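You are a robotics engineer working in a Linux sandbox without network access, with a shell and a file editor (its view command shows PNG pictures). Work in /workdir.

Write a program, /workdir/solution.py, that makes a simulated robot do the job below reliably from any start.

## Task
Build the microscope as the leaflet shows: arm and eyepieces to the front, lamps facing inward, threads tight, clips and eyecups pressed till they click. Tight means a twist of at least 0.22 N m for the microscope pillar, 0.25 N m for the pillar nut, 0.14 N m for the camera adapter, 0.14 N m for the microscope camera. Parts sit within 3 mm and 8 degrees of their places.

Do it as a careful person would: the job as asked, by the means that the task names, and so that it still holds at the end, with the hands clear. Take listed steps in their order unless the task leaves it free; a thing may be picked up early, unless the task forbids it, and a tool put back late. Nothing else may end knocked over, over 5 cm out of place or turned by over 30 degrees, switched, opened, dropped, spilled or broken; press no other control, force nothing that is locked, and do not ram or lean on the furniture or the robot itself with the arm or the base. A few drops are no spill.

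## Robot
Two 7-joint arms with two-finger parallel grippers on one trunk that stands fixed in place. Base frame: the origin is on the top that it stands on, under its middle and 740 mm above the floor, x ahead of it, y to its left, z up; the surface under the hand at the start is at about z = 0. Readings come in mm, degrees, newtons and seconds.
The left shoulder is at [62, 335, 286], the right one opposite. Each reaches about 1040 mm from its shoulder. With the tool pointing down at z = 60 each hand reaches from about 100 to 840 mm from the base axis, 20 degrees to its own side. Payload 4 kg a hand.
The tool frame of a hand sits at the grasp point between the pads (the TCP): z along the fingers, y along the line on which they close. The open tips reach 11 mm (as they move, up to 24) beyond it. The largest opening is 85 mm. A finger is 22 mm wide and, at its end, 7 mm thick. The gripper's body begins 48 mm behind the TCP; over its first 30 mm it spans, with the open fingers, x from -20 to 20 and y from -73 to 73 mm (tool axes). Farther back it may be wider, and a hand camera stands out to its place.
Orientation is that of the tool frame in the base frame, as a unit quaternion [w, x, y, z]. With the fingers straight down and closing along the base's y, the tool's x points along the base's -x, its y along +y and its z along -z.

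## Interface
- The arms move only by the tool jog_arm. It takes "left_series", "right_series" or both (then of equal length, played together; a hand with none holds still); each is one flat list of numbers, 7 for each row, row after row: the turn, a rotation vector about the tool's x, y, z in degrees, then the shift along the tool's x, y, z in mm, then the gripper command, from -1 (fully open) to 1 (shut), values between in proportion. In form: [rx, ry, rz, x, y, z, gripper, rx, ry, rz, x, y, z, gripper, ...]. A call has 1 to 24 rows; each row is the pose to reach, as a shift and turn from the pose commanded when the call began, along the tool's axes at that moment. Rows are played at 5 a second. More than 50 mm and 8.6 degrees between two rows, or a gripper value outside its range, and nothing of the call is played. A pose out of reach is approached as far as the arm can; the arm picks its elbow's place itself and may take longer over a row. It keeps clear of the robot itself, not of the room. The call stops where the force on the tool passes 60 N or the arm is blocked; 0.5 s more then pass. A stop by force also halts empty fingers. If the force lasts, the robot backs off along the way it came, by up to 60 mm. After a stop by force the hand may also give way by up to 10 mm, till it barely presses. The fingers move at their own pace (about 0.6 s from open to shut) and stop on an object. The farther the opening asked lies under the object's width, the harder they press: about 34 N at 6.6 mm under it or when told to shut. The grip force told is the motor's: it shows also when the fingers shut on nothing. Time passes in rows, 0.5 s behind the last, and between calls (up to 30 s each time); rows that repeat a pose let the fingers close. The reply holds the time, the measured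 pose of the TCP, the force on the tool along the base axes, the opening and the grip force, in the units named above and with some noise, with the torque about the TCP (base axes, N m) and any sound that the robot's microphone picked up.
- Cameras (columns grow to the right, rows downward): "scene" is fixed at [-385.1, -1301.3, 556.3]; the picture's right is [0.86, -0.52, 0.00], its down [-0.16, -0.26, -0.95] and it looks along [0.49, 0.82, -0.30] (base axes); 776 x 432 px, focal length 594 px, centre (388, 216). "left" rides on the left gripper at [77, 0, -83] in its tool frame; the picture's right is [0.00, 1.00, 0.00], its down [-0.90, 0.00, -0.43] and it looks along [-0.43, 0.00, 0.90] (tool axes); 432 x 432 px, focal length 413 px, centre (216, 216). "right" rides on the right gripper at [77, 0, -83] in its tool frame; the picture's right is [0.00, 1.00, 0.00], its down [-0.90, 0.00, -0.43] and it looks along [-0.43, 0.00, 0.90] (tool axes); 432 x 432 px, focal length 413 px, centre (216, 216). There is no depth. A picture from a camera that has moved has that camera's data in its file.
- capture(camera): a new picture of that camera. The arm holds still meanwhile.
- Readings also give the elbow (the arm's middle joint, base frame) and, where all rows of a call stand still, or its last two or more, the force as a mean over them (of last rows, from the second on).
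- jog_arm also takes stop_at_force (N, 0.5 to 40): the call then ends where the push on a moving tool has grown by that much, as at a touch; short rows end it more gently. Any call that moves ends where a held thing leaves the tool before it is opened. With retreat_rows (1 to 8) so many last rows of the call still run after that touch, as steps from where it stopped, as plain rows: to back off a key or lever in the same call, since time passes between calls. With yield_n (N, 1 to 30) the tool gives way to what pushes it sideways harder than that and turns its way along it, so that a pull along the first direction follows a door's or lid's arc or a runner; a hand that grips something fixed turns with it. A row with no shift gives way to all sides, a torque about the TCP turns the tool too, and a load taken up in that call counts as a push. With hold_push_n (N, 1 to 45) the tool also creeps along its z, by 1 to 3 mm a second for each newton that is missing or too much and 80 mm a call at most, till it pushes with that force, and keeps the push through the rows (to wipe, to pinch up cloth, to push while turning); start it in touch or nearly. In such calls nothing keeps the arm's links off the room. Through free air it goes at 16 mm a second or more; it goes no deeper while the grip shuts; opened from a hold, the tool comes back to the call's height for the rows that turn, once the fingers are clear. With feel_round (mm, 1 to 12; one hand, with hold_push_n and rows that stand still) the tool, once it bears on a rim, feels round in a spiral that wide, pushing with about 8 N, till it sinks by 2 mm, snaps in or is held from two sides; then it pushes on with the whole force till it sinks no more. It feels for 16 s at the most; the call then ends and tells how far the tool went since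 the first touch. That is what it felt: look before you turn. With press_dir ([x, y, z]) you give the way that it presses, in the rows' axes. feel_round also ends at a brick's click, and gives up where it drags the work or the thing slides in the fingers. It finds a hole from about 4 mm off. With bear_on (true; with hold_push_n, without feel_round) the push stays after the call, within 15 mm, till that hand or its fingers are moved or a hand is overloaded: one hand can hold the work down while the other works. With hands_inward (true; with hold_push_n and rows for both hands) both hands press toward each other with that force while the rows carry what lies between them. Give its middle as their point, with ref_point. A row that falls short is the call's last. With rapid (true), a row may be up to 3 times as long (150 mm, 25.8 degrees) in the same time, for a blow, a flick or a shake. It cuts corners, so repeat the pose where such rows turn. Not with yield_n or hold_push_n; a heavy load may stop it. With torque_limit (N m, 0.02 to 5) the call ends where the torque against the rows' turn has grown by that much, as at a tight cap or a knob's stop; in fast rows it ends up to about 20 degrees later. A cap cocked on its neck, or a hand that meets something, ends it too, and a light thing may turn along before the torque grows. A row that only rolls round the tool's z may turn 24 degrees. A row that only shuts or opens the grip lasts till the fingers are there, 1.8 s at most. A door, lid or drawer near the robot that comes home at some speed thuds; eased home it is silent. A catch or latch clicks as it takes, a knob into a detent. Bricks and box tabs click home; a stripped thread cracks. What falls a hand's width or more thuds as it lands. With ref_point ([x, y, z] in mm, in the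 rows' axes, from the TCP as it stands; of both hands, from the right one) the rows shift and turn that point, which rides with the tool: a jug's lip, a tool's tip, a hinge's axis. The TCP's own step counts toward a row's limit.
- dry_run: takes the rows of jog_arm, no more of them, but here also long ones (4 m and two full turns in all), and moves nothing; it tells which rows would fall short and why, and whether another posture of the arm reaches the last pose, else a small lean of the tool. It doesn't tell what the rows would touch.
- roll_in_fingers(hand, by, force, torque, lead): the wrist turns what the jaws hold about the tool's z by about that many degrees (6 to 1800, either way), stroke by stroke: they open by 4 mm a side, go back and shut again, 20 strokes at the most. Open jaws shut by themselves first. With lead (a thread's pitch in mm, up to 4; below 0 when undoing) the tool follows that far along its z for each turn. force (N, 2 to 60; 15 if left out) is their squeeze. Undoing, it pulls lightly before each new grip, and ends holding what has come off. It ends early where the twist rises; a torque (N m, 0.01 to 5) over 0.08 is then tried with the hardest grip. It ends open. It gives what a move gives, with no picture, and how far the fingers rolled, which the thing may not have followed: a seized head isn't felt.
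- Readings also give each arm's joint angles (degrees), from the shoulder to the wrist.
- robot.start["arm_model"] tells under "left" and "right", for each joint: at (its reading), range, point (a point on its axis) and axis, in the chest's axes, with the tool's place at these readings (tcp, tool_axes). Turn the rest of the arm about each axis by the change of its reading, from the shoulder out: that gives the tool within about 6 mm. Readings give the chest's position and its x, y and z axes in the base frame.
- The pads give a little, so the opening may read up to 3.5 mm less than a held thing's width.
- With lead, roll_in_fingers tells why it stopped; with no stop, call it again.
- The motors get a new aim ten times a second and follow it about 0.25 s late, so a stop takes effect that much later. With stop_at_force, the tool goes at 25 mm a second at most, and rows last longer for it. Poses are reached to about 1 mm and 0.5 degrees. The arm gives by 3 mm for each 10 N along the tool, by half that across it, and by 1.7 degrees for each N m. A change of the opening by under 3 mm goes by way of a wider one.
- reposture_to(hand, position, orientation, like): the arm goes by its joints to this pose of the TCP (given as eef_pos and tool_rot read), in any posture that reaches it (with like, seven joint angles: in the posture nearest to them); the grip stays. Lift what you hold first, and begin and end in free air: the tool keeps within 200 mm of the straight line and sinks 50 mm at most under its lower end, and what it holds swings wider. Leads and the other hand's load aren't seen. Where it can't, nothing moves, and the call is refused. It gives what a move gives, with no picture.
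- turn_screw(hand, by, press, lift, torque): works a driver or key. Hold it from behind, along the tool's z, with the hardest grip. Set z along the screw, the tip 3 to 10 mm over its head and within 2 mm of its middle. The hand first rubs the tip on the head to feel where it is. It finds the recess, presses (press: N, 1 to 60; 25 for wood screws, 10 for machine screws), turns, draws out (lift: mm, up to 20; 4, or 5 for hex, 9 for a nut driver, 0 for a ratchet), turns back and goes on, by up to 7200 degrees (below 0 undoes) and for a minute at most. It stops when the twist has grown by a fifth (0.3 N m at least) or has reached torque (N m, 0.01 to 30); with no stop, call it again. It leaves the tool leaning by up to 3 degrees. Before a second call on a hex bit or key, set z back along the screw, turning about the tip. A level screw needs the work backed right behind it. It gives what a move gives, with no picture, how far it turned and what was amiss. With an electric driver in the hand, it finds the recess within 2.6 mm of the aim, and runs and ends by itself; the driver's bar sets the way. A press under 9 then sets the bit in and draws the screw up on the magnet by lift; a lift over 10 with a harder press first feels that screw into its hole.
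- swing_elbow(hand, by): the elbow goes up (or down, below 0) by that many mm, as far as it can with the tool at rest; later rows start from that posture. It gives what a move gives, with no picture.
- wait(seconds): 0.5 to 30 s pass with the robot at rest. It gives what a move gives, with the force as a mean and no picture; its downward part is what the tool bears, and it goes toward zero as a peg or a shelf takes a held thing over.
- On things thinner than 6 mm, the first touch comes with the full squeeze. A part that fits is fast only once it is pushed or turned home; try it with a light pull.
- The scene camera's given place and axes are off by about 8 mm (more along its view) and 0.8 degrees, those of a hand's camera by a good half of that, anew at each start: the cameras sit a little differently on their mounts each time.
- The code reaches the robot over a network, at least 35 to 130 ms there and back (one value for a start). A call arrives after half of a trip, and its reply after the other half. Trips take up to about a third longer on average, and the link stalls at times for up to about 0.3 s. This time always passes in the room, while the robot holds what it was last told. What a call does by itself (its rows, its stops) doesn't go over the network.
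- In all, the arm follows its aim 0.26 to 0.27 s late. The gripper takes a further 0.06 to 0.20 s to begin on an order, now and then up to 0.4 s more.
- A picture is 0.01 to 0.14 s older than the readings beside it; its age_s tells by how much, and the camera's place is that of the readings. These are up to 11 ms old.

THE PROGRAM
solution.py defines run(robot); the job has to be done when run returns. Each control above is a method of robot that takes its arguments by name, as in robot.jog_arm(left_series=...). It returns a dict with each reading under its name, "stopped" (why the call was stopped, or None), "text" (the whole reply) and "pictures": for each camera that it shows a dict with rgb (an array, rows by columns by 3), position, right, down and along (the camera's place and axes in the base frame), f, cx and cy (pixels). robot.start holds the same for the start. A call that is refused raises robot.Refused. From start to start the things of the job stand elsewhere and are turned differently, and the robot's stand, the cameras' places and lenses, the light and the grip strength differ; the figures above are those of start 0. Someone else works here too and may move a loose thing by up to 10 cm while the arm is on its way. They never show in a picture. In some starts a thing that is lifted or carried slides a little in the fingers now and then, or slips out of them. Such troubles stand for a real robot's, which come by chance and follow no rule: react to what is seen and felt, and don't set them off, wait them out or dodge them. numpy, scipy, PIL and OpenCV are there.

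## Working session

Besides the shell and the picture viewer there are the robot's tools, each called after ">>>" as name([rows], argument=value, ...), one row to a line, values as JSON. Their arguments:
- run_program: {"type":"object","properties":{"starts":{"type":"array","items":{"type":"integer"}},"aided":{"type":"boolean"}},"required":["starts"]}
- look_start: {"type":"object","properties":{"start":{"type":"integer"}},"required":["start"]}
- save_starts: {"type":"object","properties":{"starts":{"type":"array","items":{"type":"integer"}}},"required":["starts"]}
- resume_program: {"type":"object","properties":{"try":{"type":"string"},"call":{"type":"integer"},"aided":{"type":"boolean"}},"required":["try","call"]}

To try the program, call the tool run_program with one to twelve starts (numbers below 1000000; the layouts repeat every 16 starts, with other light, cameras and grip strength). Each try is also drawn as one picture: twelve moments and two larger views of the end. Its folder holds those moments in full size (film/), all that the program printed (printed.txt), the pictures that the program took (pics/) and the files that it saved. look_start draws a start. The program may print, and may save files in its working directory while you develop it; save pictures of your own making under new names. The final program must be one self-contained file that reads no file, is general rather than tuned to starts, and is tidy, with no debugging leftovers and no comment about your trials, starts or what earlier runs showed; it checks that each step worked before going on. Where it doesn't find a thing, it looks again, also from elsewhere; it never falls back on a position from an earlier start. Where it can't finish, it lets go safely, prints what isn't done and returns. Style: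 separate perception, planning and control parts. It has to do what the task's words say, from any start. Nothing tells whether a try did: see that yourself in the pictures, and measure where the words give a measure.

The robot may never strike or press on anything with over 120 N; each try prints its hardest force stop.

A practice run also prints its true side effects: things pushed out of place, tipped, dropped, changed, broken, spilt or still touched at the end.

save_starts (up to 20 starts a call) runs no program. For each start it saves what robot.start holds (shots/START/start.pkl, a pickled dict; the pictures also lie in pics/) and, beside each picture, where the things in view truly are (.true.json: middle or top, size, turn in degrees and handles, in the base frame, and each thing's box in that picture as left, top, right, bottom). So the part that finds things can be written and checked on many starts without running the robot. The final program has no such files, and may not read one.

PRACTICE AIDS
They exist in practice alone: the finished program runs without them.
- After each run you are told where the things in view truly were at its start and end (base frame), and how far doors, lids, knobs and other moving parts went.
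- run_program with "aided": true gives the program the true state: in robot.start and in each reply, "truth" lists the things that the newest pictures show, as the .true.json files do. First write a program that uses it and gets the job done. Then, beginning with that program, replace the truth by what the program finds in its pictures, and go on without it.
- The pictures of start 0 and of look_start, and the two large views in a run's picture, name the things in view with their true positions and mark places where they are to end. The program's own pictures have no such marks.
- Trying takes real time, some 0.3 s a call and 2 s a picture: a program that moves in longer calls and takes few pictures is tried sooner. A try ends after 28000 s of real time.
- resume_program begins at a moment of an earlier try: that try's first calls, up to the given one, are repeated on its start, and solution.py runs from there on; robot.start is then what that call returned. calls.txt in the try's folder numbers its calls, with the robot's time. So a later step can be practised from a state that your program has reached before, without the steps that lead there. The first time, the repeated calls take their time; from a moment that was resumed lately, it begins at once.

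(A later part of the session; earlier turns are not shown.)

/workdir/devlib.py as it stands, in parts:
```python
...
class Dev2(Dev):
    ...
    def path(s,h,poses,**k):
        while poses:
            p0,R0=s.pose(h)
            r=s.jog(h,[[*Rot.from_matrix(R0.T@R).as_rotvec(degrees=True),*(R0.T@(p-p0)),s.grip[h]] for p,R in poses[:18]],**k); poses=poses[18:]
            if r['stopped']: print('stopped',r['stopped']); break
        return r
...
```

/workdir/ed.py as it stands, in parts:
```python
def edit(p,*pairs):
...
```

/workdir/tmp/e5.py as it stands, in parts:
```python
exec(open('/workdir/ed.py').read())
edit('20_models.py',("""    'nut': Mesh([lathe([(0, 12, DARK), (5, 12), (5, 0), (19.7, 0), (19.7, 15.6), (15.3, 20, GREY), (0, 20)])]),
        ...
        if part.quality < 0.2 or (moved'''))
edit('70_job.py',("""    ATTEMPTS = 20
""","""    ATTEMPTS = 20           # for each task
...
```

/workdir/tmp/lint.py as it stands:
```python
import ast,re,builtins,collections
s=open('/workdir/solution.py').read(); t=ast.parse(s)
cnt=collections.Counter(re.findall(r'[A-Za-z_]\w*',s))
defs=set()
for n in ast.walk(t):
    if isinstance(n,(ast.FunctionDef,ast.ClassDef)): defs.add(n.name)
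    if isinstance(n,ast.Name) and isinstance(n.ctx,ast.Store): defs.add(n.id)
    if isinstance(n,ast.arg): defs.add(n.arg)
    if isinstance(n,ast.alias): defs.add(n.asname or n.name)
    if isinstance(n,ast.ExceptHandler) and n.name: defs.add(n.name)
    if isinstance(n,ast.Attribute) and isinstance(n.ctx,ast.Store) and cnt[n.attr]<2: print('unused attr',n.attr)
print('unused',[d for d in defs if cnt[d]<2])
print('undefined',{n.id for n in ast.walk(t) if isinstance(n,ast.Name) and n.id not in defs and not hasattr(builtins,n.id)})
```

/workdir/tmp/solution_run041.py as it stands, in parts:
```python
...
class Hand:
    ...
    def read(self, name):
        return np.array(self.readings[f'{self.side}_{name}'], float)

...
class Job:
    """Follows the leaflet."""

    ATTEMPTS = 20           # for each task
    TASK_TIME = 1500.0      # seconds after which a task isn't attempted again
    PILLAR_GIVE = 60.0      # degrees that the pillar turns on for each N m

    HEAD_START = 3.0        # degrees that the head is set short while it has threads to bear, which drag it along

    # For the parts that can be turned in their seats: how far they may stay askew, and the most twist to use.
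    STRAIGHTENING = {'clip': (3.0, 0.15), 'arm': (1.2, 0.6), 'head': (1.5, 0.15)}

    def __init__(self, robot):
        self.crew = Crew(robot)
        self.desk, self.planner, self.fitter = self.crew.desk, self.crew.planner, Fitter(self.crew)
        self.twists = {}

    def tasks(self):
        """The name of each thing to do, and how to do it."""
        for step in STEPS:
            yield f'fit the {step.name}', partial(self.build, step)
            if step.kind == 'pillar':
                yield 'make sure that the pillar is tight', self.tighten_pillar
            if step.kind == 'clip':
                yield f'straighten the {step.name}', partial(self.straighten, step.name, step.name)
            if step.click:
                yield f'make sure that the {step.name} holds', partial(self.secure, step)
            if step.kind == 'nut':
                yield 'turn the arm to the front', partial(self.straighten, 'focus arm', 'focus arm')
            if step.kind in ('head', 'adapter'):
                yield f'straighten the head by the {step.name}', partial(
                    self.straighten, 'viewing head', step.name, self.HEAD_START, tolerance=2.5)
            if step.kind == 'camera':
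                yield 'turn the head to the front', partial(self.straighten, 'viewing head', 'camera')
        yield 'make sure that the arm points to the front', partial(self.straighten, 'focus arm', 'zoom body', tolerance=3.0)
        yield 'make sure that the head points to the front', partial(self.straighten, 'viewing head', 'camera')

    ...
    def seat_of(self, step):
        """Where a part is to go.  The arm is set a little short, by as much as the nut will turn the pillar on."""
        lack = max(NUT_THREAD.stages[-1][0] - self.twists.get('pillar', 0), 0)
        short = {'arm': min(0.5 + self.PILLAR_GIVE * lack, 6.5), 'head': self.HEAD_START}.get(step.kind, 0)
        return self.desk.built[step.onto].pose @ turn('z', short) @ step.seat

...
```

View /workdir/tmp/cups041.png

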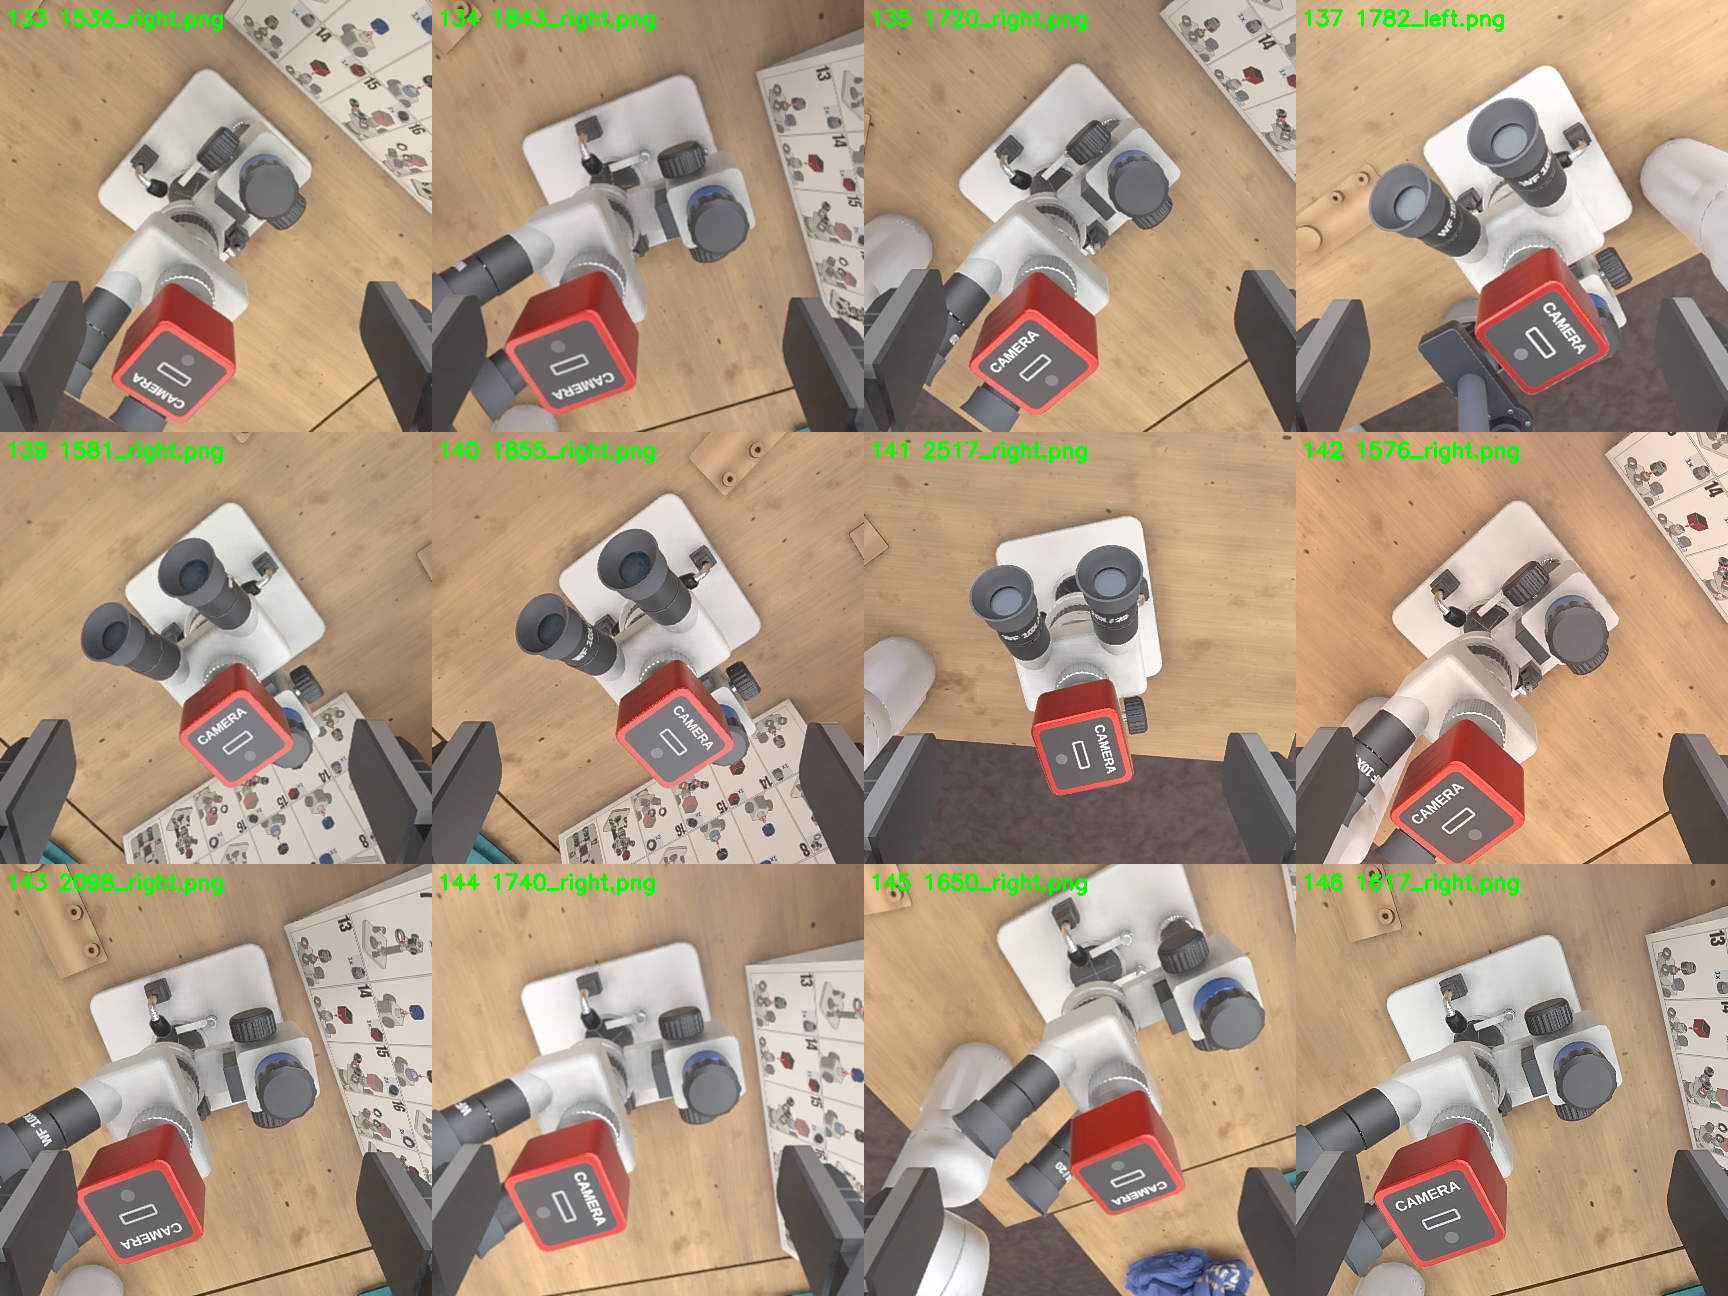

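```bash
cd /workdir; cat > tmp/e6.py <<'E'
exec(open('/workdir/ed.py').read())
edit('70_job.py',("""for each N m

    HEAD_START""","""for each N m

    ARM_START = 0.6         # degrees that the arm is left short, since the work on what it bears drags it along
    HEAD_START"""),
("partial(self.straighten, 'focus arm', 'focus arm')","partial(self.straighten, 'focus arm', 'focus arm', self.ARM_START)"),
("""        short = {'arm': min(0.5 + self.PILLAR_GIVE * lack, 6.5), 'head': self.HEAD_START}.get(step.kind, 0)
""","""        drag = min(0.5 + self.PILLAR_GIVE * lack, 6.5)
        short = {'arm': self.ARM_START + drag, 'head': self.HEAD_START}.get(step.kind, 0)
"""))
E
python3 tmp/e6.py; python3 mk.py final; python3 tmp/lint.py; diff solution.py tmp/solution_run041.py
cat > tmp/cups.py <<'E'
import cv2,glob,numpy as np,os,sys
ims=[]
for r in sorted(glob.glob(f'/workdir/runs/{sys.argv[1]}_*')):
    P=sorted(glob.glob(r+'/pics/*.png'),key=lambda p:int(os.path.basename(p).split('_')[0]))
    for p in P[-3:]:
        im=cv2.resize(cv2.imread(p),(288,288),interpolation=cv2.INTER_AREA); im=(255*(im/255)**.7).astype(np.uint8); cv2.putText(im,r[-3:],(5,22),0,.7,(0,255,0),2); ims.append(im)
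cv2.imwrite(f'/workdir/tmp/last{sys.argv[1]}.png',np.vstack([np.hstack(ims[i:i+6]) for i in range(0,len(ims),6)]))
E
python3 tmp/cups.py 041
```

```text
3347 lines
unused ['__post_init__']
undefined set()
3124d3123
<     ARM_START = 0.6         # degrees that the arm is left short, since the work on what it bears drags it along
3146c3145
<                 yield 'turn the arm to the front', partial(self.straighten, 'focus arm', 'focus arm', self.ARM_START)
---
>                 yield 'turn the arm to the front', partial(self.straighten, 'focus arm', 'focus arm')
3196,3197c3195
<         drag = min(0.5 + self.PILLAR_GIVE * lack, 6.5)
<         short = {'arm': self.ARM_START + drag, 'head': self.HEAD_START}.get(step.kind, 0)
---
>         short = {'arm': min(0.5 + self.PILLAR_GIVE * lack, 6.5), 'head': self.HEAD_START}.get(step.kind, 0)
```

View /workdir/tmp/last041.png

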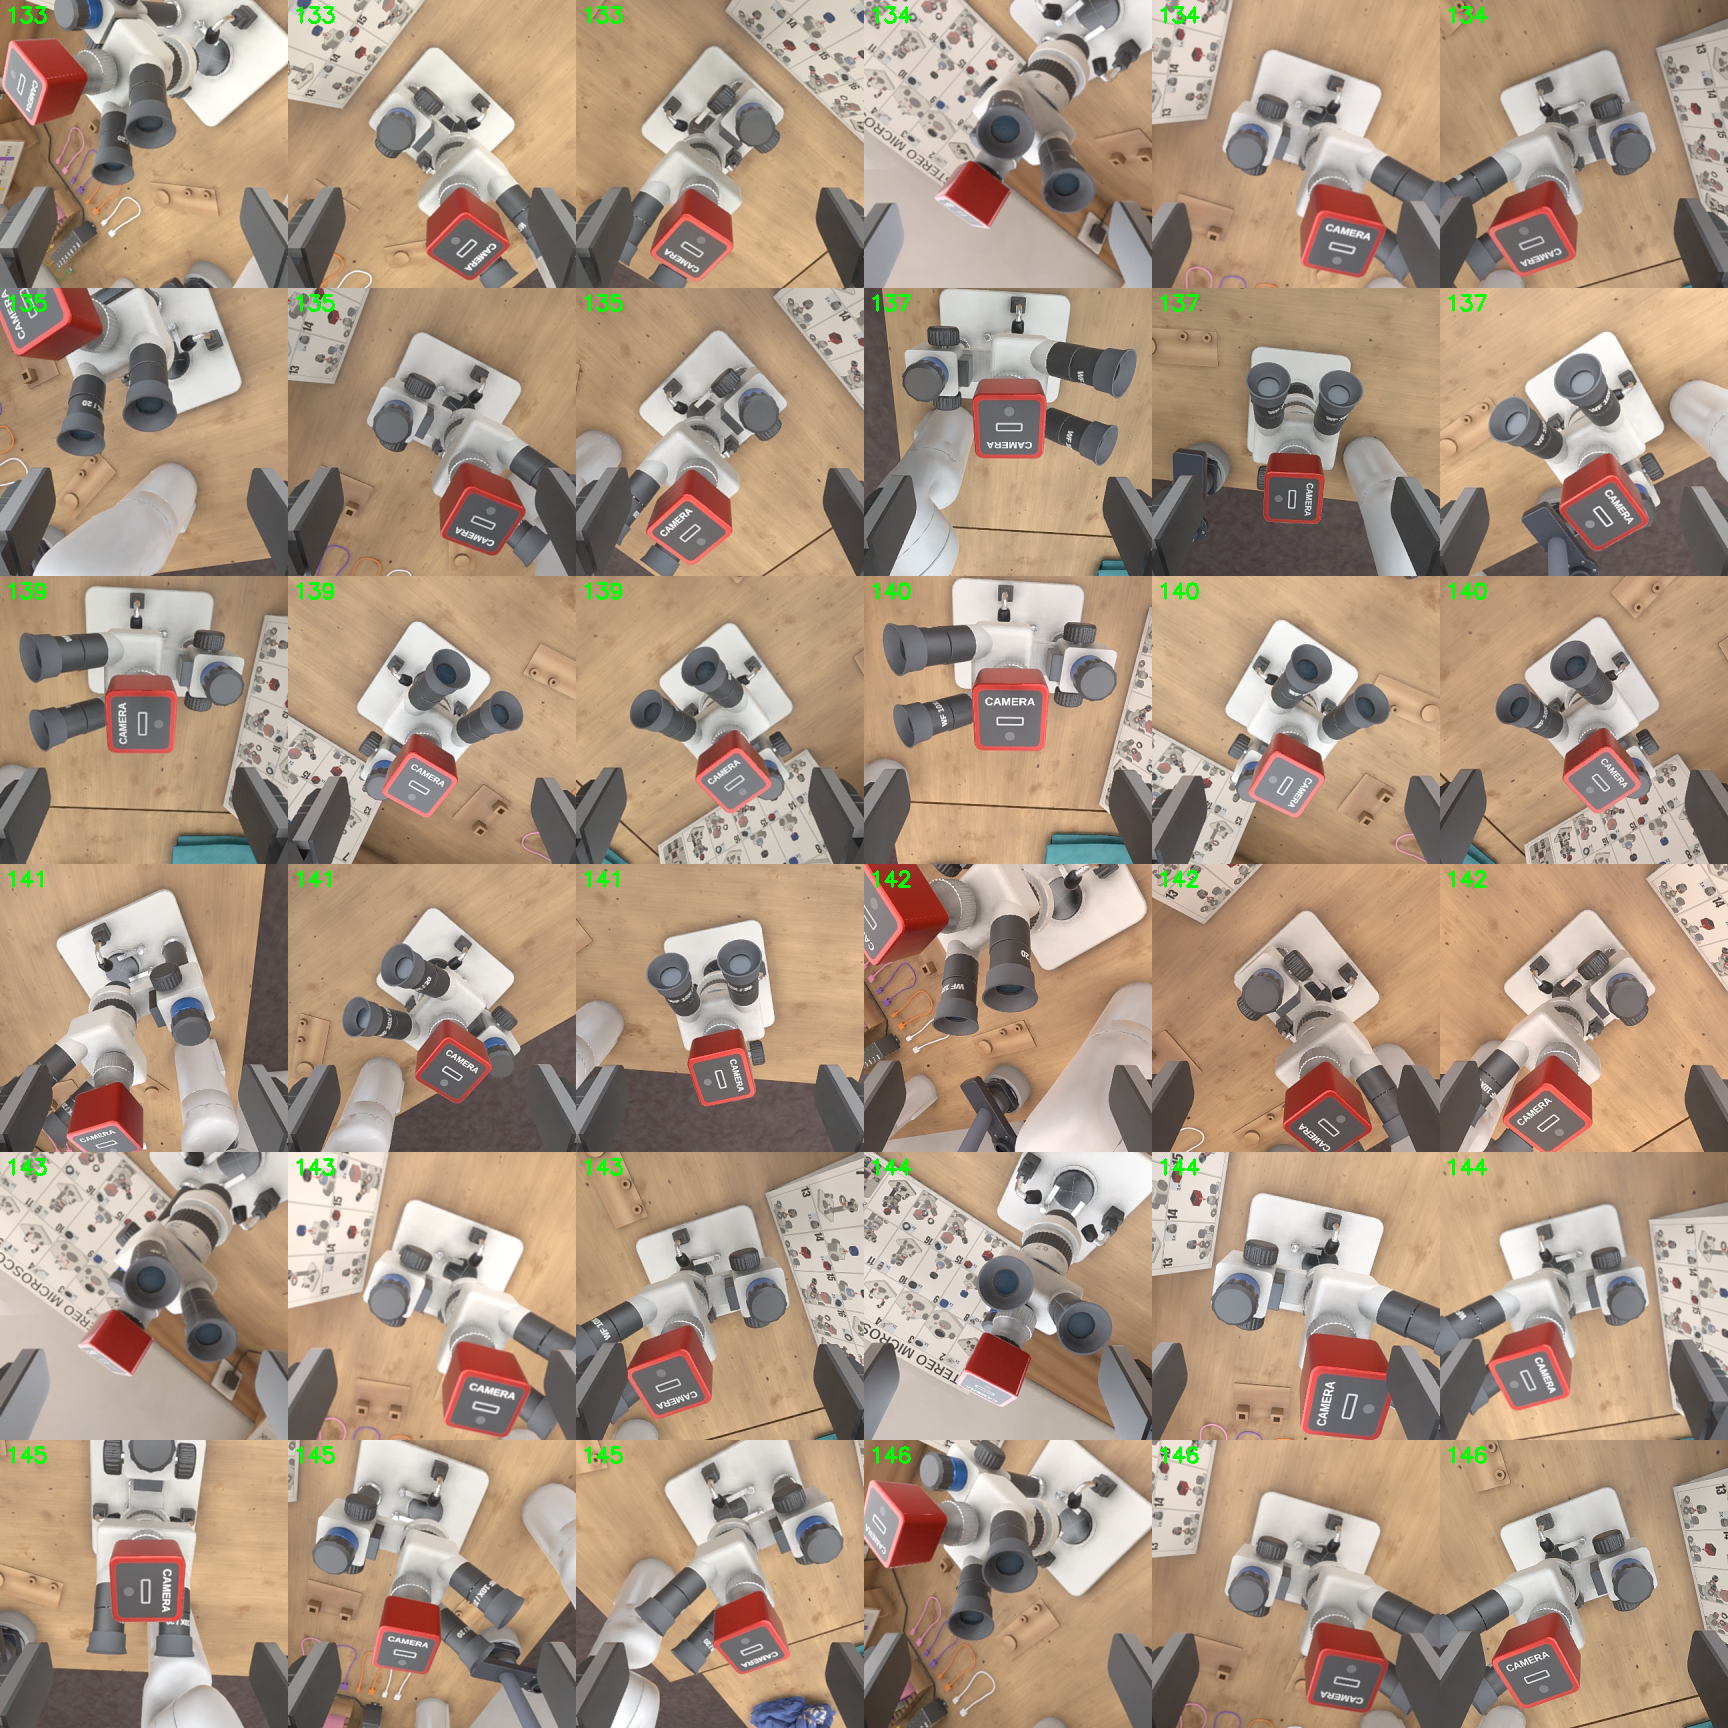

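```bash
cd /workdir && diff tmp/solution_run041.py solution.py; python3 tmp/lint.py; wc solution.py; free -g
```

```text
3123a3124
>     ARM_START = 0.6         # degrees that the arm is left short, since the work on what it bears drags it along
3145c3146
<                 yield 'turn the arm to the front', partial(self.straighten, 'focus arm', 'focus arm')
---
>                 yield 'turn the arm to the front', partial(self.straighten, 'focus arm', 'focus arm', self.ARM_START)
3195c3196,3197
<         short = {'arm': min(0.5 + self.PILLAR_GIVE * lack, 6.5), 'head': self.HEAD_START}.get(step.kind, 0)
---
>         drag = min(0.5 + self.PILLAR_GIVE * lack, 6.5)
>         short = {'arm': self.ARM_START + drag, 'head': self.HEAD_START}.get(step.kind, 0)
unused ['__post_init__']
undefined set()
  3347  19750 169567 solution.py
               total        used        free      shared  buff/cache   available
Mem:               3           0           3           0           0           3
Swap:              0           0           0
```

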